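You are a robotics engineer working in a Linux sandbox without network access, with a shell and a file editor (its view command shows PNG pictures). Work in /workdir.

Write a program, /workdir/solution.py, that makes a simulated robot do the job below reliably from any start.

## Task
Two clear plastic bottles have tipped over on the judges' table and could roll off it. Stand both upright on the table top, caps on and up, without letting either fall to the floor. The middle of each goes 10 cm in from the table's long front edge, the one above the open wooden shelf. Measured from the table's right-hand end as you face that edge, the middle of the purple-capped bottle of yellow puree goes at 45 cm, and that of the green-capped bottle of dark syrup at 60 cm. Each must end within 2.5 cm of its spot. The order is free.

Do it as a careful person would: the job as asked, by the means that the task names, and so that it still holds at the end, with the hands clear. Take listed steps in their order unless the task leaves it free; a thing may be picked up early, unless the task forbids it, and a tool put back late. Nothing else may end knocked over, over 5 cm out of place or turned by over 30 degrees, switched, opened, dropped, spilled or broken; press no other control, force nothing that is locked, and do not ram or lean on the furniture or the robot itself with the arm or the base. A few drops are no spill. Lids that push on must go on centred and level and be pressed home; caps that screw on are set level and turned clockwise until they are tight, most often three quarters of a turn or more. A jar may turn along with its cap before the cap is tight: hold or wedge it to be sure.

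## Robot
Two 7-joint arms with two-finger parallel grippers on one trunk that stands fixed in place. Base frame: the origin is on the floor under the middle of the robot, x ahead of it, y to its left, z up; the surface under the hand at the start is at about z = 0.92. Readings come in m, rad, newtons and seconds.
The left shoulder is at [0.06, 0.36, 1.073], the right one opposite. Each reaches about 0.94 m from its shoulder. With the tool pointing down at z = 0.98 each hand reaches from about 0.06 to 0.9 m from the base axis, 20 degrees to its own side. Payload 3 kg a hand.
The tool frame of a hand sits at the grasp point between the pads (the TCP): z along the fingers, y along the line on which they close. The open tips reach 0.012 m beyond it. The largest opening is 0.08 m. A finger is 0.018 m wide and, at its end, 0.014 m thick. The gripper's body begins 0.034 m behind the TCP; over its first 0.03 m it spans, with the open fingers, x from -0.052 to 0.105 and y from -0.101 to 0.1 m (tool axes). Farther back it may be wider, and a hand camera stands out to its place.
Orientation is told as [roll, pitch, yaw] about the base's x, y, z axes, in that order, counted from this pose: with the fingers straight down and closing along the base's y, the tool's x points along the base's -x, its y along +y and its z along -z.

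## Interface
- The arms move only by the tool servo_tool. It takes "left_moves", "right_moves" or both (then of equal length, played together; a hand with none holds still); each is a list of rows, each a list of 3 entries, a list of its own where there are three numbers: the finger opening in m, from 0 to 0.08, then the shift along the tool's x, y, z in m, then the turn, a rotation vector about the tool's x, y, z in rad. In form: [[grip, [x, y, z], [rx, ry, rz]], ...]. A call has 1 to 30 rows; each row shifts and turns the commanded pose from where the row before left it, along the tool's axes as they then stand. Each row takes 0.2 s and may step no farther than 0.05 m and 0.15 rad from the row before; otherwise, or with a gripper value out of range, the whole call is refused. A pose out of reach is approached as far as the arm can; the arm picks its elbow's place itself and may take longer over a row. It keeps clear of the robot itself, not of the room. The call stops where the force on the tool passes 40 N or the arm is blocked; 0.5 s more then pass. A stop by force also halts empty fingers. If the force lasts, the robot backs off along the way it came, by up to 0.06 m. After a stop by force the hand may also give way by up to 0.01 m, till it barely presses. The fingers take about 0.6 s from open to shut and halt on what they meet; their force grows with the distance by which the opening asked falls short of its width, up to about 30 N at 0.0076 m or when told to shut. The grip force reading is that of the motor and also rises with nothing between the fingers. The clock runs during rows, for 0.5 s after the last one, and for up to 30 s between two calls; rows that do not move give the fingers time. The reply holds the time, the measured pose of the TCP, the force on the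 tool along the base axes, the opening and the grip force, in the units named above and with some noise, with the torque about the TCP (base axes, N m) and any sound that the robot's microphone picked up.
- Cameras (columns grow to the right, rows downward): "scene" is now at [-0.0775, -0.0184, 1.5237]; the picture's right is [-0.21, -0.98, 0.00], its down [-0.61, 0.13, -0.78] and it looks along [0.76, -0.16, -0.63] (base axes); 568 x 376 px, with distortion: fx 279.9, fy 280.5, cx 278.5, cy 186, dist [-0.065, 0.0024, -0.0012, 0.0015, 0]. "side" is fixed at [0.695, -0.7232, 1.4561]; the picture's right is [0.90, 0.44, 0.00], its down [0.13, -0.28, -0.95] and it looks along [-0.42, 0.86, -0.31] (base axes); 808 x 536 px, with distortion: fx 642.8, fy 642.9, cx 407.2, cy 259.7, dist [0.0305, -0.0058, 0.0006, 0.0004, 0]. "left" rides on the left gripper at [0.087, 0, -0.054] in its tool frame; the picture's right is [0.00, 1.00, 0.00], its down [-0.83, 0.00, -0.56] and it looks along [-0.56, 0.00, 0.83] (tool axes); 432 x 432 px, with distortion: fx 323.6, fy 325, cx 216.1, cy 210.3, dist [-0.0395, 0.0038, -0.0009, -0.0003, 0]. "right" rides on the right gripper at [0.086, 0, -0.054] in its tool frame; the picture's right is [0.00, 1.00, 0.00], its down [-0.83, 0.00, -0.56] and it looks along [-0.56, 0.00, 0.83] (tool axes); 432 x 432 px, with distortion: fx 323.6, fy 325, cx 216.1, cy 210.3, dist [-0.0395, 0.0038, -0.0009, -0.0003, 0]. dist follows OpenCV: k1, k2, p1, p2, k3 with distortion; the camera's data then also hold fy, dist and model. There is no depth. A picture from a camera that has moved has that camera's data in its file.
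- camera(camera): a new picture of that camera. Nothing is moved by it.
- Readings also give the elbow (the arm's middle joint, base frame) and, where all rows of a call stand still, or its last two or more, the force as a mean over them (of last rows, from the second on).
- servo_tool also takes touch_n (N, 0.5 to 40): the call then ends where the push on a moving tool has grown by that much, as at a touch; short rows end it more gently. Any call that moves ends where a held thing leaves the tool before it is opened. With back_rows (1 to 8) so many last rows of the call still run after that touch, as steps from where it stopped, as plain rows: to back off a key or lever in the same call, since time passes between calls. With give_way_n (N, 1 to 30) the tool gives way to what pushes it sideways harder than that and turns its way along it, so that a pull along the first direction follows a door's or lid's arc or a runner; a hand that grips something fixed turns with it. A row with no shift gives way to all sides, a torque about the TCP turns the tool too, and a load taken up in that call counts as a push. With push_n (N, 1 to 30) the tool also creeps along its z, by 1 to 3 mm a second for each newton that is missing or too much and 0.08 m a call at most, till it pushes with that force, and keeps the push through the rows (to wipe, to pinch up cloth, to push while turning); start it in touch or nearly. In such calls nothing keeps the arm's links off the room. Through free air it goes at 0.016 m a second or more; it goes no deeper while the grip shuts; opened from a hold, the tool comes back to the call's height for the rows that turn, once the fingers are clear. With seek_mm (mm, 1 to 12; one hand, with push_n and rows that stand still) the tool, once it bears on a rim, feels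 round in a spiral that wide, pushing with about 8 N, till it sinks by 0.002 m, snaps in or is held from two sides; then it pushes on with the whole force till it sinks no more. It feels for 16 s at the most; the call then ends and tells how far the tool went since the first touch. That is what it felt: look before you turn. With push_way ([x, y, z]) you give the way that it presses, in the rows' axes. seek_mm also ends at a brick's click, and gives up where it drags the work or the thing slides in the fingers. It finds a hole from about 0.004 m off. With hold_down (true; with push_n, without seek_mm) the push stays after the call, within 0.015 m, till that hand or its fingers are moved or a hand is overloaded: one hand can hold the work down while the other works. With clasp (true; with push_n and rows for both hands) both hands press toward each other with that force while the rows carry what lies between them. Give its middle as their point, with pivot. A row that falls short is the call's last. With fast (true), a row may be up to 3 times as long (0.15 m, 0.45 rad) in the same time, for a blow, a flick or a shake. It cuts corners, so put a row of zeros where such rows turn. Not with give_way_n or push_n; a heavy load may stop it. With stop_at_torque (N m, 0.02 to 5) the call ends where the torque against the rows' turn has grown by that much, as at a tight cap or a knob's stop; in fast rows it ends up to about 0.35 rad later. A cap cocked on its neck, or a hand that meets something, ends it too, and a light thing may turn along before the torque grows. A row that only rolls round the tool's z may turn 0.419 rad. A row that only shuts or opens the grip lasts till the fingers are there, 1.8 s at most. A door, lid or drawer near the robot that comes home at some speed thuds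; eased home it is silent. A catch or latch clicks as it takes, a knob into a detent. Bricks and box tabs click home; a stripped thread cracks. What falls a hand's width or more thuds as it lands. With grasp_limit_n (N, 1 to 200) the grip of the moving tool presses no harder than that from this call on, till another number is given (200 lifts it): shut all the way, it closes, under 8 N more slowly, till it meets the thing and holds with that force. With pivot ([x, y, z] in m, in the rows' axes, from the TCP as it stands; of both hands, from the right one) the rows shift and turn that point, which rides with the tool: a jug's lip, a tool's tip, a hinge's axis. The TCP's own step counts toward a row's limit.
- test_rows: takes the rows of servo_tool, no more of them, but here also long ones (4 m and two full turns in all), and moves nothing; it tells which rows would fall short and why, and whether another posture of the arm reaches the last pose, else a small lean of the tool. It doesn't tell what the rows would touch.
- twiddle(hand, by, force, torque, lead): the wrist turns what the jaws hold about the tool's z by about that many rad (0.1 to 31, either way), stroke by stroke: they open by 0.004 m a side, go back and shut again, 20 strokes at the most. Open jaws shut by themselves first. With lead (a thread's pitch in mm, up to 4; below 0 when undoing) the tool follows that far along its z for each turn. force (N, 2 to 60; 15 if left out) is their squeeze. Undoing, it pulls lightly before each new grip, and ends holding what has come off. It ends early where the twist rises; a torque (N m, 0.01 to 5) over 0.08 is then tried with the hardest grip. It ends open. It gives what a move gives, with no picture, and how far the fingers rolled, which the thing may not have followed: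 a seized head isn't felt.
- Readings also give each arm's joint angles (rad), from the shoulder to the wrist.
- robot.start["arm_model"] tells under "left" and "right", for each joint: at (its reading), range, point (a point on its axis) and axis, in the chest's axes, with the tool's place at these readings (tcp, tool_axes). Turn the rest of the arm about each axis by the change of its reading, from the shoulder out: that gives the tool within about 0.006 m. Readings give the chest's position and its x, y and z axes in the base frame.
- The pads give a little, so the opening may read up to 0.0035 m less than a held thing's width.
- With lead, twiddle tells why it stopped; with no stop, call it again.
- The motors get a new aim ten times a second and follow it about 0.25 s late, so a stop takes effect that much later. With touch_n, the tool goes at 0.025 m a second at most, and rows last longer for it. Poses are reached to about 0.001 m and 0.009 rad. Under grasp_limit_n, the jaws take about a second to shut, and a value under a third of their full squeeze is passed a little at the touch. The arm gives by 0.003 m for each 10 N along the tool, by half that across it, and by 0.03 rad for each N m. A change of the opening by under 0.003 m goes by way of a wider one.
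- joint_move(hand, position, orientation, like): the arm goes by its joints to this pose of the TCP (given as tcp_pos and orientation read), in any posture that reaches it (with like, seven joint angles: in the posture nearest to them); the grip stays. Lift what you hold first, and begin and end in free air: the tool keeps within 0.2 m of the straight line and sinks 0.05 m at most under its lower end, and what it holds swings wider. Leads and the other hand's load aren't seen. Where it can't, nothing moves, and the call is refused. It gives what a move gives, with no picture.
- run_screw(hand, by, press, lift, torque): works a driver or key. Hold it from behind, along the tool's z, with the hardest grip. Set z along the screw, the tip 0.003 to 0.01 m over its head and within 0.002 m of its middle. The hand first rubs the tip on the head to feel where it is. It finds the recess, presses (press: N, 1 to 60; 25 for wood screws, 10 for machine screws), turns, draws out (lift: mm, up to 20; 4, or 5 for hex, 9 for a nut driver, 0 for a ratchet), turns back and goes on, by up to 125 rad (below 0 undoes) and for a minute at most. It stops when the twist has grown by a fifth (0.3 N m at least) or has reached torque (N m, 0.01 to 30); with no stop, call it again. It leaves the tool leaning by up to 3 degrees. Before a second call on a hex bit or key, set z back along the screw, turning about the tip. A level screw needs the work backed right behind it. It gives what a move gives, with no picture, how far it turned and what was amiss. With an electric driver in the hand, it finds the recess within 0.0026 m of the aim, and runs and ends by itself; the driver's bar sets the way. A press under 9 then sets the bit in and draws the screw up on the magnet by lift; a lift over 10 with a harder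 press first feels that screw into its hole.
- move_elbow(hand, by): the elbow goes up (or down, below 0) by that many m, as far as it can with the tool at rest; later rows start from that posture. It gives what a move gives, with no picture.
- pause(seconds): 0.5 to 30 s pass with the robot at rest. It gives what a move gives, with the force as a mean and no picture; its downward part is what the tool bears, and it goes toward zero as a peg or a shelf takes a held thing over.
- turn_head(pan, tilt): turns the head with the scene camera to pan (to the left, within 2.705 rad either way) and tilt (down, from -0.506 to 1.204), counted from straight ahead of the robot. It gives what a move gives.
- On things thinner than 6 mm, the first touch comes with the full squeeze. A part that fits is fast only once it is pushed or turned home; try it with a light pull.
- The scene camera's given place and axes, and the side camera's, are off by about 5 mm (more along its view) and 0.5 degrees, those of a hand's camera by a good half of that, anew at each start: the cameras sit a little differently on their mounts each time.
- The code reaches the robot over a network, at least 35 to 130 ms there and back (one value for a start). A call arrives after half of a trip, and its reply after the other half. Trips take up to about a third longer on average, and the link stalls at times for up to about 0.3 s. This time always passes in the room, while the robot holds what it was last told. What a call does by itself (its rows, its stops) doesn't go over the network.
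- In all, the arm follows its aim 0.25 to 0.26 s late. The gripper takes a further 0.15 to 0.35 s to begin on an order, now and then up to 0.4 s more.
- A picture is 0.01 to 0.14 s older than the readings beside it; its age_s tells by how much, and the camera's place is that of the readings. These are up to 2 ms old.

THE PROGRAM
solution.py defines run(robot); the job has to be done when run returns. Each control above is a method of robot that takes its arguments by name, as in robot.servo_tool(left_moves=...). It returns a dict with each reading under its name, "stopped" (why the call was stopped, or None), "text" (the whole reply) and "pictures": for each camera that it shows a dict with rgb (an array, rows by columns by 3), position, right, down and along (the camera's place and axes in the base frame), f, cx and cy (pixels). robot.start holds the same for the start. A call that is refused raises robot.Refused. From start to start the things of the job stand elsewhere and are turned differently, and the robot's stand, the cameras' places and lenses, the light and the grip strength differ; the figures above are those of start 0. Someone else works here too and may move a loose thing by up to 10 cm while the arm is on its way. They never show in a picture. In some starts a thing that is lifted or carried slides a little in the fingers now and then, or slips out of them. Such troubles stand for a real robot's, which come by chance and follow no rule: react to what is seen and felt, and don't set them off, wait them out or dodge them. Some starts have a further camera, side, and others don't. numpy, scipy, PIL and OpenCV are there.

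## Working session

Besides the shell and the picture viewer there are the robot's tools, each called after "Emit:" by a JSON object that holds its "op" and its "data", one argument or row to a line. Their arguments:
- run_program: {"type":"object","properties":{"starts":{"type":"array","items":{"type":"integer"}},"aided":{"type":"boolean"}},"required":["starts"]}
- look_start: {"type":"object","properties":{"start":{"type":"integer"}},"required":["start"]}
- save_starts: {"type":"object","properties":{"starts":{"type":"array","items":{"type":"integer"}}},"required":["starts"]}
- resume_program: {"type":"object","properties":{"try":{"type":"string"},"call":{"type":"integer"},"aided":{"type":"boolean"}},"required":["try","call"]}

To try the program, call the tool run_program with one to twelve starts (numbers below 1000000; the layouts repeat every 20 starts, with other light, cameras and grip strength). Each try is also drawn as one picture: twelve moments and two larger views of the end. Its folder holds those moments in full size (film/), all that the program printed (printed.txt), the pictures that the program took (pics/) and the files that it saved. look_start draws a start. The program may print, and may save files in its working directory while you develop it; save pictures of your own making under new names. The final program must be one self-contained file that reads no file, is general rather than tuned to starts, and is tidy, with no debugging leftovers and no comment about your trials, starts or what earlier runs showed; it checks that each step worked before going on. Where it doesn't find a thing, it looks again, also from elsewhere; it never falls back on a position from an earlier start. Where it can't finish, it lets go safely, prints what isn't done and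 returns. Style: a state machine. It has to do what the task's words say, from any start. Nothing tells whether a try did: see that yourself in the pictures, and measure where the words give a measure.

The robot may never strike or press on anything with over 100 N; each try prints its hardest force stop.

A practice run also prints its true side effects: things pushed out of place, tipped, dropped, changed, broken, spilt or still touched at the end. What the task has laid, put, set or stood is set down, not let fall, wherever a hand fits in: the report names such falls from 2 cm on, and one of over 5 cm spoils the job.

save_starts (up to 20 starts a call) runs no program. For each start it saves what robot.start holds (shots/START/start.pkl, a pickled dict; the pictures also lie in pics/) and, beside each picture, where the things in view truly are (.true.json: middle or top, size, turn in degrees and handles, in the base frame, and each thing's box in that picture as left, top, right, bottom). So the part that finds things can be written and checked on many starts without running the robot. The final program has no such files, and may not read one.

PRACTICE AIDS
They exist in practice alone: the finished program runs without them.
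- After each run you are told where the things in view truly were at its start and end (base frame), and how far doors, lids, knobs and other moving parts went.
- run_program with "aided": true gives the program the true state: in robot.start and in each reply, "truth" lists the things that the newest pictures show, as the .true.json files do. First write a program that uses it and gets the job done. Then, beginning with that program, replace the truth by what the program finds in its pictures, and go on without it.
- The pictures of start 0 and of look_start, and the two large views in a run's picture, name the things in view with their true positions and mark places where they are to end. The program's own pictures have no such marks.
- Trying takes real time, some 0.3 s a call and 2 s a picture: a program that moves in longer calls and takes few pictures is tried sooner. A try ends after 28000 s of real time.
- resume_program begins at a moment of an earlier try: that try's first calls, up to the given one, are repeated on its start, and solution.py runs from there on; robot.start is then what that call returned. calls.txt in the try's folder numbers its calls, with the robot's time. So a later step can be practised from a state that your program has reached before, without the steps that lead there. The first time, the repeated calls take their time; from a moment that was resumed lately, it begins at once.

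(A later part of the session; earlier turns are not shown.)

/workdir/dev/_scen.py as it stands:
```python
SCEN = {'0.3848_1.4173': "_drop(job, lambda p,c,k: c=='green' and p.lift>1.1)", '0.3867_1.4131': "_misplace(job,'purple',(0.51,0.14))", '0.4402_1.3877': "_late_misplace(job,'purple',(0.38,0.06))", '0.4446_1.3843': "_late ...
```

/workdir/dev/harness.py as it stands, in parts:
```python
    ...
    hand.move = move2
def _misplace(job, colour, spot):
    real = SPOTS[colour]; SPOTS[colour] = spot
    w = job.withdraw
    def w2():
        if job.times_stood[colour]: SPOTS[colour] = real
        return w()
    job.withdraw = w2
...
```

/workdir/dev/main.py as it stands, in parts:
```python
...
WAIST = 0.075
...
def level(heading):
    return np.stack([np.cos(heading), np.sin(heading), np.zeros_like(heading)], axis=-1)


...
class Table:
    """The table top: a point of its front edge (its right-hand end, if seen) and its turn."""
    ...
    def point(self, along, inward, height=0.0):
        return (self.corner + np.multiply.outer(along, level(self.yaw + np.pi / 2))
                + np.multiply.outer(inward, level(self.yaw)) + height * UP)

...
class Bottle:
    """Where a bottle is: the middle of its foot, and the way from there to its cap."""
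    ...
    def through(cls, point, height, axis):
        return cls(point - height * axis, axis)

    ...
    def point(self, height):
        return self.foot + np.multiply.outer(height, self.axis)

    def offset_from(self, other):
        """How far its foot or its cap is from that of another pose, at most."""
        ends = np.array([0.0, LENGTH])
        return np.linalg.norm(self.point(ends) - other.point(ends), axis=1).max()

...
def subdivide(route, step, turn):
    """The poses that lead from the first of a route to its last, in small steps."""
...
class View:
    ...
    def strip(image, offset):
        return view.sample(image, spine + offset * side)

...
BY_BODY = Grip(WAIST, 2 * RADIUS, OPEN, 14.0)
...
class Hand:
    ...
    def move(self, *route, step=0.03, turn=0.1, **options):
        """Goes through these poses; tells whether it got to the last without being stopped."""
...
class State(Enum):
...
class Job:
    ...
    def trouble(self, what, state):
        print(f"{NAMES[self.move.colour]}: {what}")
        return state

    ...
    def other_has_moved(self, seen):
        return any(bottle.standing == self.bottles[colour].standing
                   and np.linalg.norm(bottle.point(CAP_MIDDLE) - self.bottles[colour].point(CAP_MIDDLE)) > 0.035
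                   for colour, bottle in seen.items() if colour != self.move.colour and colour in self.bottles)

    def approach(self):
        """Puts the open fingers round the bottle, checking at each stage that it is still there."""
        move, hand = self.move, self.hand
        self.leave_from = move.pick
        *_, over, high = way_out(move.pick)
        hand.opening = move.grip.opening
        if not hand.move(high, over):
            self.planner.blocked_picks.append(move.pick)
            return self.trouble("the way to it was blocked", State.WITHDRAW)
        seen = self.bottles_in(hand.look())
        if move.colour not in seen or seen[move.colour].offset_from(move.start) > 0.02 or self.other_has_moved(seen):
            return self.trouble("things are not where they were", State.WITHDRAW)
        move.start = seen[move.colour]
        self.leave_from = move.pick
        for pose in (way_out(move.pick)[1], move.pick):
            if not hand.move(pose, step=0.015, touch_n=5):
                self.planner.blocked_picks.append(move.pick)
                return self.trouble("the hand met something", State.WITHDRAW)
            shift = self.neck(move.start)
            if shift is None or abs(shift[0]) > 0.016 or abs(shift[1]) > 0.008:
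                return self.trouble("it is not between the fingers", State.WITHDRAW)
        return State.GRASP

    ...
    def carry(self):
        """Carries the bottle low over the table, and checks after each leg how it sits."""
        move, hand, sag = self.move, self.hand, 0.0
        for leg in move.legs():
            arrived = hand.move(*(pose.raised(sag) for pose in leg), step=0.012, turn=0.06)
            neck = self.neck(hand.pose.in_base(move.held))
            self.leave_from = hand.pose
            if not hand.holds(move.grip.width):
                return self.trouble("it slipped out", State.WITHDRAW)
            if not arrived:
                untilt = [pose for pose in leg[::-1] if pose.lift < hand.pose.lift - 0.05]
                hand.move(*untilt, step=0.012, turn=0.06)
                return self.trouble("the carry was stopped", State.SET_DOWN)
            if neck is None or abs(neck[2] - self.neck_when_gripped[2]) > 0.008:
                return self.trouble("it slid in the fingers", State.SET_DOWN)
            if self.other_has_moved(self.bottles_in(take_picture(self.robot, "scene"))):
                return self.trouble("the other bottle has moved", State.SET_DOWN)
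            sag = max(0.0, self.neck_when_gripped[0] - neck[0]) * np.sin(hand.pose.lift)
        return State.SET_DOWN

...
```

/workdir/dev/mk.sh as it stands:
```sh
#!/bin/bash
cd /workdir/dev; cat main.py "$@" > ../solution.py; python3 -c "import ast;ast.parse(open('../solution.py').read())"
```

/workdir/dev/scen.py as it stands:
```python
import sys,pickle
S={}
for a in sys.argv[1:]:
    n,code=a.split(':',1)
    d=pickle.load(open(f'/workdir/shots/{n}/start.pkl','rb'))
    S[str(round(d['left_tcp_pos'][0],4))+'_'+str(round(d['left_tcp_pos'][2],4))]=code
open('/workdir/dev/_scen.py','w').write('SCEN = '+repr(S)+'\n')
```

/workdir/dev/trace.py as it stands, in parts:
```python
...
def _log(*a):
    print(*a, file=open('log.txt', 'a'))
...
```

View /workdir/runs/014_start9/film.png

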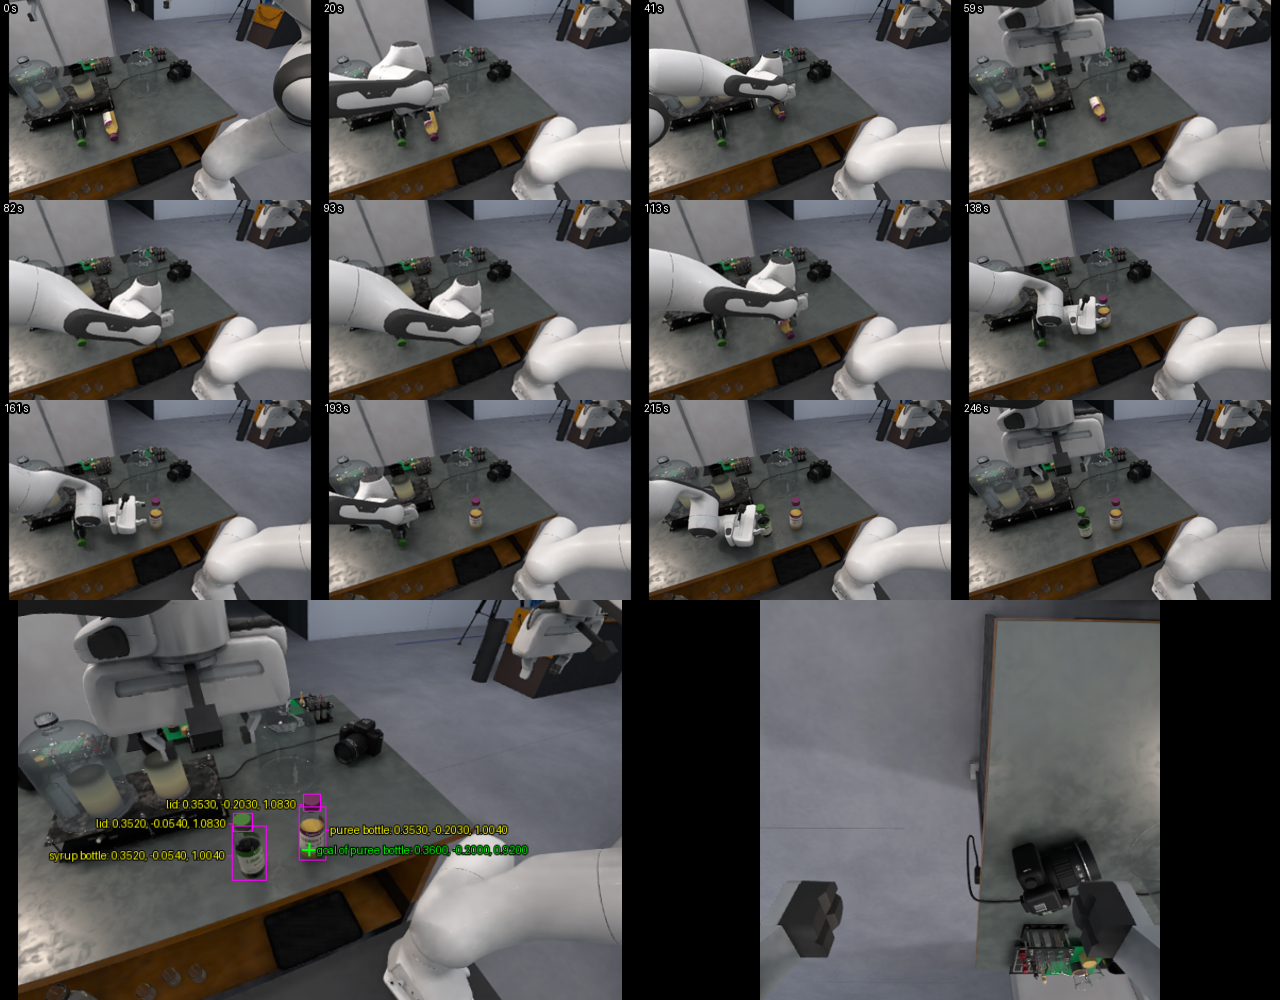

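```bash
cd /workdir/dev; ./mk.sh trace.py
```

```text
(no output)
```

Emit:
{"op": "run_program", "data": {
  "starts": [104,228,349,470,594,715,836,957,1078,1199,1322,1443]
}}

```text
start 104: the program ran to its end; ended at 172 s after 112 calls; force stops 0; side effects: none; picture: runs/015_start104/film.png
truly, at the start (base frame, m): puree bottle middle [0.417, 0.004, 0.949], turned -90.0 degrees; table front edge top [0.385, 0.33, 0.92], turned -90.0 degrees; syrup bottle middle [0.441, 0.146, 0.949], turned -85.0 degrees; wide-knob glass cloche middle [0.641, 0.284, 1.126], turned -90.0 degrees; diffuser cover middle [0.615, 0.089, 1.055], turned -90.0 degrees; diffuser cover middle [0.617, 0.259, 1.055], turned -90.0 degrees; round-knob glass cloche middle [0.668, -0.246, 1.05], turned -90.0 degrees; mist diffuser middle [0.615, 0.089, 1.034], turned -90.0 degrees; mist diffuser middle [0.617, 0.259, 1.034], turned -90.0 degrees; aroma glass middle [0.614, 0.341, 1.044], turned -90.0 degrees; second mist switch middle [0.537, 0.08, 0.97], turned to 50.0 degrees (shut 0.0, open 50.0); aroma glass middle [0.699, 0.26, 1.044], turned -90.0 degrees; first mist switch middle [0.537, 0.28, 0.97], turned to 50.0 degrees (shut 0.0, open 50.0)
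truly, at the end (base frame, m): puree bottle middle [0.357, -0.206, 1.004], turned -91.0 degrees; table front edge top [0.385, 0.33, 0.92], turned -90.0 degrees; syrup bottle middle [0.358, -0.055, 1.004], turned -31.0 degrees; lid middle [0.358, -0.055, 1.083], turned -31.0 degrees; lid middle [0.357, -0.206, 1.083], turned -91.0 degrees
truly, parts that move: second mist switch turns from 0 (shut) to 50 (open) degrees: 50 at the start, 50 to 50 on the way, 50 at the end; first mist switch turns from 0 (shut) to 50 (open) degrees: 50 at the start, 50 to 50 on the way, 50 at the end
Done: the puree bottle stands 8 mm from its spot.
Done: the syrup bottle stands 9 mm from its spot.

start 228: the program ran to its end; ended at 161 s after 110 calls; force stops 0; side effects: none; picture: runs/015_start228/film.png
truly, at the start (base frame, m): puree bottle middle [0.467, 0.004, 0.949], turned -90.0 degrees; table front edge top [0.435, 0.33, 0.92], turned -90.0 degrees; syrup bottle middle [0.491, 0.146, 0.949], turned -85.0 degrees; wide-knob glass cloche middle [0.691, 0.284, 1.126], turned -90.0 degrees; diffuser cover middle [0.665, 0.089, 1.055], turned -90.0 degrees; diffuser cover middle [0.667, 0.259, 1.055], turned -90.0 degrees; round-knob glass cloche middle [0.718, -0.246, 1.05], turned -90.0 degrees; mist diffuser middle [0.665, 0.089, 1.034], turned -90.0 degrees; lid middle [0.388, 0.003, 0.949], turned -90.0 degrees
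truly, at the end (base frame, m): puree bottle middle [0.402, -0.202, 1.004], turned -91.0 degrees; table front edge top [0.435, 0.33, 0.92], turned -90.0 degrees; syrup bottle middle [0.404, -0.053, 1.004], turned -31.0 degrees; lid middle [0.404, -0.053, 1.083], turned -31.0 degrees; lid middle [0.402, -0.202, 1.083], turned -91.0 degrees
truly, parts that move: second mist switch turns from 0 (shut) to 50 (open) degrees: 50 at the start, 50 to 50 on the way, 50 at the end; first mist switch turns from 0 (shut) to 50 (open) degrees: 50 at the start, 50 to 50 on the way, 50 at the end
Done: the puree bottle stands 2 mm from its spot.
Done: the syrup bottle stands 3 mm from its spot.

start 349: the program ran to its end; ended at 167 s after 110 calls; force stops 0; side effects: none; picture: runs/015_start349/film.png
truly, at the start (base frame, m): puree bottle middle [0.417, 0.003, 0.949], turned -90.0 degrees; table front edge top [0.385, 0.33, 0.92], turned -90.0 degrees; syrup bottle middle [0.441, 0.147, 0.949], turned -85.0 degrees; wide-knob glass cloche middle [0.641, 0.284, 1.126], turned -90.0 degrees; diffuser cover middle [0.615, 0.089, 1.055], turned -90.0 degrees; diffuser cover middle [0.617, 0.259, 1.055], turned -90.0 degrees; mist diffuser middle [0.615, 0.089, 1.034], turned -90.0 degrees; mist diffuser middle [0.617, 0.259, 1.034], turned -90.0 degrees; aroma glass middle [0.614, 0.341, 1.044], turned -90.0 degrees; second mist switch middle [0.537, 0.08, 0.97], turned to 50.0 degrees (shut 0.0, open 50.0); aroma glass middle [0.699, 0.26, 1.044], turned -90.0 degrees; round-knob glass cloche middle [0.668, -0.246, 1.05], turned -90.0 degrees; aroma glass middle [0.663, 0.343, 1.044], turned -90.0 degrees; first mist switch middle [0.537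, 0.28, 0.97], turned to 50.0 degrees (shut 0.0, open 50.0); aroma glass middle [0.698, 0.309, 1.044], turned -90.0 degrees; black vapour stand middle [0.646, 0.18, 0.963], turned -90.0 degrees
truly, at the end (base frame, m): puree bottle middle [0.353, -0.207, 1.004], turned -96.0 degrees; table front edge top [0.385, 0.33, 0.92], turned -90.0 degrees; syrup bottle middle [0.354, -0.056, 1.004], turned -31.0 degrees; lid middle [0.354, -0.056, 1.083], turned -31.0 degrees; lid middle [0.353, -0.207, 1.083], turned -96.0 degrees
truly, parts that move: second mist switch turns from 0 (shut) to 50 (open) degrees: 50 at the start, 50 to 50 on the way, 50 at the end; first mist switch turns from 0 (shut) to 50 (open) degrees: 50 at the start, 50 to 50 on the way, 50 at the end
Done: the puree bottle stands 7 mm from its spot.
Done: the syrup bottle stands 6 mm from its spot.

start 470: the program ran to its end; ended at 171 s after 110 calls; force stops 0; side effects: none; picture: runs/015_start470/film.png
truly, at the start (base frame, m): puree bottle middle [0.467, 0.004, 0.949], turned -90.0 degrees; table front edge top [0.435, 0.33, 0.92], turned -90.0 degrees; syrup bottle middle [0.491, 0.146, 0.949], turned -85.0 degrees; wide-knob glass cloche middle [0.691, 0.284, 1.126], turned -90.0 degrees; diffuser cover middle [0.667, 0.259, 1.055], turned -90.0 degrees; diffuser cover middle [0.665, 0.089, 1.055], turned -90.0 degrees
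truly, at the end (base frame, m): puree bottle middle [0.401, -0.195, 1.004], turned -89.0 degrees; table front edge top [0.435, 0.33, 0.92], turned -90.0 degrees; syrup bottle middle [0.4, -0.046, 1.004], turned -31.0 degrees; lid middle [0.4, -0.046, 1.083], turned -31.0 degrees; lid middle [0.401, -0.195, 1.083], turned -89.0 degrees; black photo camera middle [0.547, -0.518, 0.976], turned -165.0 degrees
truly, parts that move: second mist switch turns from 0 (shut) to 50 (open) degrees: 50 at the start, 50 to 50 on the way, 50 at the end; first mist switch turns from 0 (shut) to 50 (open) degrees: 50 at the start, 50 to 50 on the way, 50 at the end
Done: the puree bottle stands 3 mm from its spot.
Done: the syrup bottle stands 3 mm from its spot.

start 594: the program ran to its end; ended at 162 s after 108 calls; force stops 0; side effects: none; picture: runs/015_start594/film.png
truly, at the start (base frame, m): puree bottle middle [0.467, 0.054, 0.949], turned -90.0 degrees; table front edge top [0.435, 0.38, 0.92], turned -90.0 degrees; syrup bottle middle [0.491, 0.196, 0.949], turned -85.0 degrees; diffuser cover middle [0.665, 0.139, 1.055], turned -90.0 degrees; wide-knob glass cloche middle [0.691, 0.334, 1.126], turned -90.0 degrees; diffuser cover middle [0.667, 0.309, 1.055], turned -90.0 degrees; mist diffuser middle [0.665, 0.139, 1.034], turned -90.0 degrees; lid middle [0.412, 0.19, 0.949], turned -85.0 degrees; second mist switch middle [0.587, 0.13, 0.97], turned to 50.0 degrees (shut 0.0, open 50.0)
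truly, at the end (base frame, m): puree bottle middle [0.402, -0.149, 1.004], turned -91.0 degrees; table front edge top [0.435, 0.38, 0.92], turned -90.0 degrees; syrup bottle middle [0.402, 0.001, 1.004], turned -31.0 degrees; lid middle [0.402, 0.001, 1.083], turned -31.0 degrees; lid middle [0.402, -0.149, 1.083], turned -91.0 degrees
truly, parts that move: second mist switch turns from 0 (shut) to 50 (open) degrees: 50 at the start, 50 to 50 on the way, 50 at the end; first mist switch turns from 0 (shut) to 50 (open) degrees: 50 at the start, 50 to 50 on the way, 50 at the end
Done: the puree bottle stands 5 mm from its spot.
Done: the syrup bottle stands 3 mm from its spot.

start 715: the program ran to its end; ended at 163 s after 110 calls; force stops 0; side effects: none; picture: runs/015_start715/film.png
truly, at the start (base frame, m): puree bottle middle [0.417, 0.054, 0.949], turned -90.0 degrees; table front edge top [0.385, 0.38, 0.92], turned -90.0 degrees; syrup bottle middle [0.441, 0.196, 0.949], turned -85.0 degrees; wide-knob glass cloche middle [0.641, 0.334, 1.126], turned -90.0 degrees; diffuser cover middle [0.617, 0.309, 1.055], turned -90.0 degrees; diffuser cover middle [0.615, 0.139, 1.055], turned -90.0 degrees; mist diffuser middle [0.617, 0.309, 1.034], turned -90.0 degrees; mist diffuser middle [0.615, 0.139, 1.034], turned -90.0 degrees; aroma glass middle [0.614, 0.391, 1.044], turned -90.0 degrees
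truly, at the end (base frame, m): puree bottle middle [0.356, -0.152, 1.004], turned -91.0 degrees; table front edge top [0.385, 0.38, 0.92], turned -90.0 degrees; syrup bottle middle [0.359, -0.002, 1.004], turned -31.0 degrees; lid middle [0.359, -0.002, 1.083], turned -32.0 degrees; lid middle [0.356, -0.152, 1.083], turned -91.0 degrees
truly, parts that move: second mist switch turns from 0 (shut) to 50 (open) degrees: 50 at the start, 50 to 50 on the way, 50 at the end; first mist switch turns from 0 (shut) to 50 (open) degrees: 50 at the start, 50 to 50 on the way, 50 at the end
Done: the puree bottle stands 7 mm from its spot.
Done: the syrup bottle stands 4 mm from its spot.

start 836: the program ran to its end; ended at 163 s after 110 calls; force stops 0; side effects: none; picture: runs/015_start836/film.png
truly, at the start (base frame, m): puree bottle middle [0.417, -0.047, 0.949], turned -90.0 degrees; table front edge top [0.385, 0.28, 0.92], turned -90.0 degrees; syrup bottle middle [0.441, 0.1, 0.949], turned -85.0 degrees; wide-knob glass cloche middle [0.641, 0.234, 1.126], turned -90.0 degrees; diffuser cover middle [0.617, 0.209, 1.055], turned -90.0 degrees; diffuser cover middle [0.615, 0.039, 1.055], turned -90.0 degrees; mist diffuser middle [0.617, 0.209, 1.034], turned -90.0 degrees; aroma glass middle [0.614, 0.291, 1.044], turned -90.0 degrees; mist diffuser middle [0.615, 0.039, 1.034], turned -90.0 degrees; aroma glass middle [0.699, 0.21, 1.044], turned -90.0 degrees; first mist switch middle [0.537, 0.23, 0.97], turned to 50.0 degrees (shut 0.0, open 50.0); aroma glass middle [0.663, 0.293, 1.044], turned -90.0 degrees; second mist switch middle [0.537, 0.03, 0.97], turned to 50.0 degrees (shut 0.0, open 50.0); aroma glass middle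 [0.698, 0.259, 1.044], turned -90.0 degrees; round-knob glass cloche middle [0.668, -0.296, 1.05], turned -90.0 degrees; lid middle [0.361, 0.093, 0.949], turned -85.0 degrees
truly, at the end (base frame, m): puree bottle middle [0.355, -0.252, 1.004], turned -88.0 degrees; table front edge top [0.385, 0.28, 0.92], turned -90.0 degrees; syrup bottle middle [0.355, -0.102, 1.004], turned -24.0 degrees; lid middle [0.355, -0.102, 1.083], turned -24.0 degrees; lid middle [0.355, -0.252, 1.083], turned -88.0 degrees
truly, parts that move: first mist switch turns from 0 (shut) to 50 (open) degrees: 50 at the start, 50 to 50 on the way, 50 at the end; second mist switch turns from 0 (shut) to 50 (open) degrees: 50 at the start, 50 to 50 on the way, 50 at the end
Done: the puree bottle stands 4 mm from its spot.
Done: the syrup bottle stands 1 mm from its spot.

start 957: the program ran to its end; ended at 170 s after 118 calls; force stops 0; side effects: none; picture: runs/015_start957/film.png
truly, at the start (base frame, m): puree bottle middle [0.417, 0.003, 0.949], turned -90.0 degrees; table front edge top [0.385, 0.33, 0.92], turned -90.0 degrees; syrup bottle middle [0.441, 0.146, 0.949], turned -85.0 degrees; wide-knob glass cloche middle [0.641, 0.284, 1.126], turned -90.0 degrees; diffuser cover middle [0.615, 0.089, 1.055], turned -90.0 degrees; round-knob glass cloche middle [0.668, -0.246, 1.05], turned -90.0 degrees; diffuser cover middle [0.617, 0.259, 1.055], turned -90.0 degrees
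truly, at the end (base frame, m): puree bottle middle [0.356, -0.2, 1.004], turned -91.0 degrees; table front edge top [0.385, 0.33, 0.92], turned -90.0 degrees; syrup bottle middle [0.355, -0.049, 1.004], turned -31.0 degrees; lid middle [0.355, -0.049, 1.083], turned -31.0 degrees; lid middle [0.356, -0.2, 1.083], turned -91.0 degrees
truly, parts that move: second mist switch turns from 0 (shut) to 50 (open) degrees: 50 at the start, 50 to 50 on the way, 50 at the end; first mist switch turns from 0 (shut) to 50 (open) degrees: 50 at the start, 50 to 50 on the way, 50 at the end
   (dev) clings
Done: the puree bottle stands 4 mm from its spot.
Done: the syrup bottle stands 4 mm from its spot.

start 1078: the program ran to its end; ended at 167 s after 110 calls; force stops 0; side effects: none; picture: runs/015_start1078/film.png
truly, at the start (base frame, m): puree bottle middle [0.467, 0.004, 0.949], turned -90.0 degrees; table front edge top [0.435, 0.33, 0.92], turned -90.0 degrees; syrup bottle middle [0.491, 0.146, 0.949], turned -85.0 degrees
truly, at the end (base frame, m): puree bottle middle [0.411, -0.201, 1.004], turned -92.0 degrees; table front edge top [0.435, 0.33, 0.92], turned -90.0 degrees; syrup bottle middle [0.411, -0.049, 1.004], turned -31.0 degrees; lid middle [0.411, -0.049, 1.083], turned -31.0 degrees; lid middle [0.411, -0.201, 1.083], turned -92.0 degrees; black photo camera middle [0.534, -0.518, 0.976], turned -165.0 degrees
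truly, parts that move: second mist switch turns from 0 (shut) to 50 (open) degrees: 50 at the start, 50 to 50 on the way, 50 at the end; first mist switch turns from 0 (shut) to 50 (open) degrees: 50 at the start, 50 to 50 on the way, 50 at the end
Done: the puree bottle stands 2 mm from its spot.
Done: the syrup bottle stands 2 mm from its spot.

start 1199: the program ran to its end; ended at 157 s after 108 calls; force stops 0; side effects: none; picture: runs/015_start1199/film.png
truly, at the start (base frame, m): puree bottle middle [0.467, 0.004, 0.949], turned -90.0 degrees; table front edge top [0.435, 0.33, 0.92], turned -90.0 degrees; syrup bottle middle [0.491, 0.146, 0.949], turned -85.0 degrees; diffuser cover middle [0.665, 0.089, 1.055], turned -90.0 degrees; wide-knob glass cloche middle [0.691, 0.284, 1.126], turned -90.0 degrees
truly, at the end (base frame, m): puree bottle middle [0.409, -0.2, 1.004], turned -91.0 degrees; table front edge top [0.435, 0.33, 0.92], turned -90.0 degrees; syrup bottle middle [0.407, -0.048, 1.004], turned -31.0 degrees; lid middle [0.407, -0.048, 1.083], turned -31.0 degrees; lid middle [0.409, -0.2, 1.083], turned -91.0 degrees; black photo camera middle [0.549, -0.518, 0.976], turned -165.0 degrees
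truly, parts that move: second mist switch turns from 0 (shut) to 50 (open) degrees: 50 at the start, 50 to 50 on the way, 50 at the end; first mist switch turns from 0 (shut) to 50 (open) degrees: 50 at the start, 50 to 50 on the way, 50 at the end
Done: the puree bottle stands 7 mm from its spot.
Done: the syrup bottle stands 3 mm from its spot.

start 1322: the program ran to its end; ended at 162 s after 110 calls; force stops 0; side effects: none; picture: runs/015_start1322/film.png
truly, at the start (base frame, m): puree bottle middle [0.417, -0.046, 0.949], turned -90.0 degrees; table front edge top [0.385, 0.28, 0.92], turned -90.0 degrees; syrup bottle middle [0.441, 0.096, 0.949], turned -85.0 degrees; wide-knob glass cloche middle [0.641, 0.234, 1.126], turned -90.0 degrees; diffuser cover middle [0.615, 0.039, 1.055], turned -90.0 degrees; diffuser cover middle [0.617, 0.209, 1.055], turned -90.0 degrees; mist diffuser middle [0.615, 0.039, 1.034], turned -90.0 degrees; mist diffuser middle [0.617, 0.209, 1.034], turned -90.0 degrees; aroma glass middle [0.614, 0.291, 1.044], turned -90.0 degrees; second mist switch middle [0.537, 0.03, 0.97], turned to 50.0 degrees (shut 0.0, open 50.0); aroma glass middle [0.699, 0.21, 1.044], turned -90.0 degrees; first mist switch middle [0.537, 0.23, 0.97], turned to 50.0 degrees (shut 0.0, open 50.0); aroma glass middle [0.663, 0.293, 1.044], turned -90.0 degrees; aroma glass middle [0.698, 0.259, 1.044], turned -90.0 degrees; lid middle [0.362, 0.09, 0.949], turned -85.0 degrees; black vapour stand middle [0.646, 0.13, 0.963], turned -90.0 degrees
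truly, at the end (base frame, m): puree bottle middle [0.357, -0.25, 1.004], turned -91.0 degrees; table front edge top [0.385, 0.28, 0.92], turned -90.0 degrees; syrup bottle middle [0.356, -0.101, 1.004], turned -30.0 degrees; lid middle [0.356, -0.101, 1.083], turned -30.0 degrees; lid middle [0.357, -0.25, 1.083], turned -91.0 degrees
truly, parts that move: second mist switch turns from 0 (shut) to 50 (open) degrees: 50 at the start, 50 to 50 on the way, 50 at the end; first mist switch turns from 0 (shut) to 50 (open) degrees: 50 at the start, 50 to 50 on the way, 50 at the end
Done: the puree bottle stands 4 mm from its spot.
Done: the syrup bottle stands 2 mm from its spot.

start 1443: the program ran to its end; ended at 159 s after 109 calls; force stops 0; side effects: none; picture: runs/015_start1443/film.png
truly, at the start (base frame, m): puree bottle middle [0.467, 0.003, 0.949], turned -90.0 degrees; table front edge top [0.435, 0.33, 0.92], turned -90.0 degrees; syrup bottle middle [0.491, 0.147, 0.949], turned -85.0 degrees; wide-knob glass cloche middle [0.691, 0.284, 1.126], turned -90.0 degrees; diffuser cover middle [0.665, 0.089, 1.055], turned -90.0 degrees; diffuser cover middle [0.667, 0.259, 1.055], turned -90.0 degrees; lid middle [0.412, 0.14, 0.949], turned -85.0 degrees; mist diffuser middle [0.665, 0.089, 1.034], turned -90.0 degrees; mist diffuser middle [0.667, 0.259, 1.034], turned -90.0 degrees; aroma glass middle [0.664, 0.341, 1.044], turned -90.0 degrees; second mist switch middle [0.587, 0.08, 0.97], turned to 50.0 degrees (shut 0.0, open 50.0); first mist switch middle [0.587, 0.28, 0.97], turned to 50.0 degrees (shut 0.0, open 50.0)
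truly, at the end (base frame, m): puree bottle middle [0.404, -0.201, 1.004], turned -91.0 degrees; table front edge top [0.435, 0.33, 0.92], turned -90.0 degrees; syrup bottle middle [0.405, -0.051, 1.004], turned -31.0 degrees; lid middle [0.405, -0.051, 1.083], turned -31.0 degrees; lid middle [0.404, -0.201, 1.083], turned -91.0 degrees
truly, parts that move: second mist switch turns from 0 (shut) to 50 (open) degrees: 50 at the start, 50 to 50 on the way, 50 at the end; first mist switch turns from 0 (shut) to 50 (open) degrees: 50 at the start, 50 to 50 on the way, 50 at the end
Done: the puree bottle stands 3 mm from its spot.
Done: the syrup bottle stands 1 mm from its spot.
```

```bash
cd /workdir; grep -v fits runs/015_start957/log.txt | grep -E "neck|->|load" | cut -c1-75 | sed -n 1,60p | paste -sd' ' | sed 's/  */ /g; s/\([0-9.]* [a-z_]* -> \)/\n\1/g' | cut -c1-250; cat > dev/slides.py <<'EOF'
import sys,re,numpy as np
np.set_printoptions(precision=0,suppress=True,linewidth=200)
for f in sys.argv[1:]:
    out=[];cur=[];g=None
    for l in open(f):
        m=re.match(r'\s+neck (.*)',l)
        if m: cur.append(np.full(3,np.nan) if 'None' in l else np.array(m.group(1).strip('[]').split(),float))
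        elif ' -> ' in l:
            st=l.split()[1]
            if st=='grasp' and cur: g=cur[-1]
            if st=='carry' and cur: out.append('carry '+str(np.abs(np.array(cur)-g).max(0)))
            if st=='release' and cur: out.append('rel%d '%len(cur)+str(np.abs(np.array(cur)-cur[0]).max(0)))
            cur=[]
    print(f.split('/')[1],*out)
EOF
python3 dev/slides.py runs/015_*/log.txt
```

```text
0.0 survey -> LOOK cpu 0.6 [0.39 0.13 1.406] [180. 0.] op 0.0801 elbow 
16.4 look -> PLAN cpu 1.3 [ 0.255 -0.03 1.33 ] [180. 0.] op 0.0801 elbo 
16.4 plan -> APPROACH cpu 0.6 [ 0.255 -0.03 1.33 ] [180. 0.] op 0.0801 neck [1.2 0.2 3.6] neck [0.2 0.7 1.3] 
30.6 approach -> GRASP cpu 1.2 [ 0.424 -0.001 0.952] [180. -0.] op 0.0801 neck [ 0.3 -2.5 0. ] 
34.4 grasp -> CARRY cpu 0.3 [ 0.424 -0. 0.952] [180. -0.] op 0.0558 el neck [-0.5 -2. -1. ] neck [-0.7 -2.7 -0.3] neck [-0.8 -1.2 -0.3] 
55.5 carry -> SET_DOWN cpu 3.0 [ 0.355 -0.197 1.012] [254. 90.] op 0.0558 load 0.05 
59.7 set_down -> RELEASE cpu 0.0 [ 0.356 -0.198 0.997] [254. 90.] op 0.05 neck [-0.6 -2.3 -0.5] neck [-0.7 -2.3 0.9] neck [-1. -2.5 1. ] 
70.3 release -> WITHDRAW cpu 1.0 [ 0.359 -0.184 0.997] [254. 90.] op 0.07 
79.4 withdraw -> LOOK cpu 0.0 [ 0.375 -0.131 1.2 ] [224. 30.] op 0.0796 
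86.4 look -> PLAN cpu 1.2 [ 0.255 -0.029 1.33 ] [180. 0.] op 0.0796 elbo 
86.4 plan -> APPROACH cpu 1.8 [ 0.255 -0.029 1.33 ] [180. 0.] op 0.0796 neck [0.8 0. 2.7] neck [1.2 0. 1.6] 
102.4 approach -> GRASP cpu 1.2 [0.449 0.145 0.95 ] [186. 0.] op 0.0796 e neck [ 1.2 -2.2 0.7] 
106.0 grasp -> CARRY cpu 0.2 [0.449 0.145 0.95 ] [186. 0.] op 0.0559 elbo neck [ 0.8 -1. 0. ] neck [-0.3 -1.7 -0.7] neck [-0.2 -0.8 -1. ] 
127.9 carry -> SET_DOWN cpu 4.9 [ 0.354 -0.047 1.013] [254. 90.] op 0.055 load 2.7 load 0.14 
135.0 set_down -> RELEASE cpu 0.0 [ 0.355 -0.048 0.996] [254. 90.] op 0.0 neck [-0.5 -2. 0. ] neck [-0.5 3.5 1. ] neck [-0.5 -2.5 1. ] neck [-0.4 -2.4 0.8] neck [-0.4 -2.4 1.6] 
154.4 release -> WITHDRAW cpu 1.2 [ 0.359 -0.036 0.995] [254. 90.] op 0.0 
163.6 withdraw -> LOOK cpu 0.0 [0.374 0.019 1.2 ] [224. 30.] op 0.0798 el 
169.9 look -> PLAN cpu 1.0 [ 0.255 -0.03 1.33 ] [180. -0.] op 0.0798 elb 
169.9 plan -> FINISH cpu 0.0 [ 0.255 -0.03 1.33 ] [180. -0.] op 0.0798 e 
169.9 finish -> None cpu 0.0 [ 0.255 -0.03 1.33 ] [180. -0.] op 0.0798 e
015_start104 carry [2. 1. 2.] rel3 [0. 0. 0.] carry [2. 2. 2.] rel3 [1. 1. 2.]
015_start1078 carry [2. 3. 3.] rel3 [0. 0. 1.] carry [2. 2. 3.] rel3 [0. 0. 0.]
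015_start1199 carry [2. 4. 2.] rel3 [0. 1. 2.] carry [2. 2. 3.] rel3 [0. 0. 0.]
015_start1322 carry [0. 0. 1.] rel3 [0. 0. 1.] carry [1. 1. 2.] rel3 [0. 0. 0.]
015_start1443 carry [2. 0. 1.] rel3 [0. 1. 0.] carry [3. 1. 2.] rel3 [0. 1. 1.]
015_start228 carry [2. 1. 1.] rel3 [0. 0. 0.] carry [2. 2. 1.] rel3 [0. 1. 1.]
015_start349 carry [2. 1. 2.] rel3 [0. 1. 1.] carry [2. 1. 2.] rel3 [0. 0. 1.]
015_start470 carry [0. 1. 2.] rel3 [0. 1. 1.] carry [2. 2. 1.] rel3 [0. 0. 1.]
015_start594 carry [1. 2. 1.] rel3 [0. 0. 0.] carry [2. 2. 3.] rel3 [0. 0. 1.]
015_start715 carry [2. 2. 1.] rel3 [1. 2. 1.] carry [1. 4. 3.] rel3 [0. 0. 2.]
015_start836 carry [2. 2. 2.] rel3 [0. 0. 0.] carry [2. 1. 1.] rel3 [0. 1. 1.]
015_start957 carry [1. 1. 1.] rel3 [0. 0. 2.] carry [2. 1. 2.] rel5 [0. 6. 2.]
```

```bash
cd /workdir; cat > dev/first.py <<'EOF'
import sys,re,numpy as np
from numpy import array
for f in sys.argv[1:]:
    L=open(f).read().split('\n')
    t=[l for l in L if 'Table(' in l][0]; c=eval(re.search(r'array\(.*?\)',t).group(0))
    b=[eval(l.strip()) for l in L if l.startswith('    {')]
    print(f.split('/')[1],[((x[k][0]-c)[:2]*1000).round().astype(int).tolist() for x,k in ((b[0],'purple'),(b[0],'green'),(b[1],'green')) if k in x],len(b))
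EOF
python3 dev/first.py runs/01[0125]_*/log.txt; ls runs/015_start957; sed -n 1,12p runs/015_start957/printed.txt
```

```text
010_start20 [[154, 653], [180, 798], [180, 798]] 17
010_start21 [[162, 654], [188, 798], [188, 798]] 3
010_start22 [[157, 654], [184, 795], [184, 795]] 3
010_start23 [[161, 651], [186, 796], [186, 795]] 3
011_start25 [[154, 654], [181, 795], [181, 795]] 3
011_start26 [[162, 652], [189, 796], [189, 796]] 3
011_start27 [[167, 654], [193, 798], [194, 794]] 3
011_start31 [[160, 652], [187, 797], [186, 797]] 3
011_start32 [[165, 653], [192, 800], [192, 799]] 3
011_start40 [[157, 652], [184, 792], [184, 796]] 3
012_start41 [[159, 655], [185, 800], [185, 800]] 3
012_start52 [[154, 656], [180, 805], [180, 805]] 4
012_start53 [[154, 657], [179, 796], [179, 796]] 3
015_start104 [[162, 652], [188, 798], [188, 798]] 3
015_start1078 [[154, 651], [180, 796], [179, 796]] 3
015_start1199 [[159, 649], [184, 795], [183, 795]] 3
015_start1322 [[162, 653], [187, 797], [187, 797]] 3
015_start1443 [[158, 654], [183, 802], [183, 801]] 3
015_start228 [[166, 656], [193, 801], [192, 801]] 3
015_start349 [[155, 655], [182, 801], [182, 800]] 3
015_start470 [[156, 651], [184, 795], [184, 794]] 3
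015_start594 [[163, 650], [189, 797], [189, 797]] 3
015_start715 [[157, 661], [182, 806], [182, 806]] 3
015_start836 [[161, 655], [188, 800], [188, 800]] 3
015_start957 [[159, 649], [185, 794], [185, 794]] 3
calls.txt
film
film.png
log.txt
pics
printed.txt
solution.py
   (dev) clings
Done: the puree bottle stands 4 mm from its spot.
Done: the syrup bottle stands 4 mm from its spot.
```

```bash
cd /workdir; cat > dev/scores.py <<'EOF'
import sys,re,numpy as np,collections
S=collections.defaultdict(list); S2=collections.defaultdict(list)
for f in sys.argv[1:]:
    cur=[];col=None
    for l in open(f):
        m=re.match(r'\s+fits (\w+) (.*)',l)
        if m: cur.append((m.group(1),eval(m.group(2))))
        m=re.match(r'\s+(purple|green) end',l)
        if m: col=m.group(1)
        if ' -> ' in l:
            st=l.split()[1]
            for c,fits in cur:
                k=(st,c,'mover' if st!='look' and c==col else '', fits[0][1] if fits else '-')
                S[k].append(fits[0][0] if fits else 0); S2[k].append(fits[1][0] if len(fits)>1 else 0)
            cur=[]
for k in sorted(S): print(k,len(S[k]),'min %.2f med %.2f max %.2f | second max %.2f'%(min(S[k]),np.median(S[k]),max(S[k]),max(S2[k])))
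EOF
python3 dev/scores.py runs/01[125]_*/log.txt
```

```text
('approach', 'green', '', '-') 22 min 0.00 med 0.00 max 0.00 | second max 0.00
('approach', 'green', 'mover', 'L') 21 min 0.74 med 0.78 max 0.79 | second max 0.00
('approach', 'purple', '', '-') 21 min 0.00 med 0.00 max 0.00 | second max 0.00
('approach', 'purple', 'mover', 'L') 22 min 0.81 med 0.83 max 0.84 | second max 0.40
('carry', 'green', '', 'L') 45 min 0.59 med 0.66 max 0.71 | second max 0.44
('carry', 'green', 'mover', 'L') 15 min 0.51 med 0.55 max 0.59 | second max 0.48
('carry', 'green', 'mover', 'U') 30 min 0.51 med 0.60 max 0.65 | second max 0.53
('carry', 'purple', '', 'L') 8 min 0.54 med 0.55 max 0.56 | second max 0.55
('carry', 'purple', '', 'U') 37 min 0.53 med 0.59 max 0.65 | second max 0.57
('carry', 'purple', 'mover', 'L') 16 min 0.41 med 0.49 max 0.54 | second max 0.52
('carry', 'purple', 'mover', 'U') 29 min 0.47 med 0.58 max 0.63 | second max 0.55
('look', 'green', '', 'L') 43 min 0.75 med 0.80 max 0.82 | second max 0.40
('look', 'green', '', 'U') 21 min 0.71 med 0.74 max 0.77 | second max 0.50
('look', 'purple', '', 'L') 22 min 0.72 med 0.80 max 0.84 | second max 0.00
('look', 'purple', '', 'U') 42 min 0.71 med 0.76 max 0.78 | second max 0.53
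```

```bash
cd /workdir/dev; python3 - <<'EOF'
s=open('main.py').read()
def rep(a,b):
    global s
    assert s.count(a)==1,(s.count(a),a)
    s=s.replace(a,b)
rep('''        if move.colour not in seen or seen[move.colour].offset_from(move.start) > 0.02 or self.other_has_moved(seen):
            return self.trouble("things are not where they were", State.WITHDRAW)
''','''        if move.colour not in seen:
            return self.trouble("it is no longer there", State.WITHDRAW)
        if seen[move.colour].offset_from(move.start) > 0.02 or self.other_has_moved(seen):
            self.bottles.update(seen)
            hand.move(high)
            return self.trouble("things are not where they were", State.PLAN)
''')
rep('''                hand.move(*untilt, step=0.012, turn=0.06)
''','''                hand.move(*untilt, step=0.012, turn=0.06, touch_n=5)
''')
open('main.py','w').write(s)
h=open('harness.py').read()
h=h.replace('def _misplace','''def _weak(job, when, force=1.0, rows=5):
    hand = job.hand; move = hand.move; done = []
    def move2(*route, step=0.03, turn=0.1, **o):
        if not done and step == 0.012:
            poses = list(subdivide([hand.pose, *route], step, turn))
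            for k, p in enumerate(poses):
                if when(p, job.move.colour, k):
                    done.append(1); move(*poses[:k + 1], step=1, turn=1)
                    if force < 1:
                        r = job.robot.servo_tool(left_moves=[[force, [0, 0, 0], [0, 0, 0]]] * rows)
                    else:
                        r = job.robot.servo_tool(left_moves=[[0.0, [0, 0, 0], [0, 0, 0]]] * rows, grasp_limit_n=force)
                    _log('=== weak at', p, r['stopped'], r['left_opening'], r['left_gripper_force'])
                    job.robot.servo_tool(left_moves=[[0.0, [0, 0, 0], [0, 0, 0]]] * 2, grasp_limit_n=14)
                    return move(*poses[k + 1:], step=1, turn=1)
        return move(*route, step=step, turn=turn, **o)
    hand.move = move2
def _fake(job, colour, shift, turn=0.0):
    look = job.look; done = []
    def look2():
        r = look()
        if not done and not job.bottles[colour].standing and (colour == 'purple' or job.times_stood['purple']):
            done.append(1); b = job.bottles[colour]
            job.bottles[colour] = Bottle.through(b.point(WAIST) + shift, WAIST, level(b.heading + turn))
        return r
    job.look = look2
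def _hard(force):
    object.__setattr__(BY_BODY, 'force', force)
def _misplace''')
open('harness.py','w').write(h)
EOF
python3 scen.py "0:_weak(job, lambda p,c,k: c=='purple' and k==6)" "1:_weak(job, lambda p,c,k: c=='purple' and p.lift>0.7)" "2:_weak(job, lambda p,c,k: c=='green' and p.lift>1.3)" "3:_weak(job, lambda p,c,k: c=='green' and p.lift>0.3, 2.5)" "5:_fake(job,'purple',[-0.03,-0.04,0],0.2)" "6:_hard(35.0)" "7:_hard(35.0); _fake(job,'green',[-0.02,0.08,0],0.0)" "10:_hard(35.0)"; ./mk.sh trace.py harness.py _scen.py
```

```text
(no output)
```

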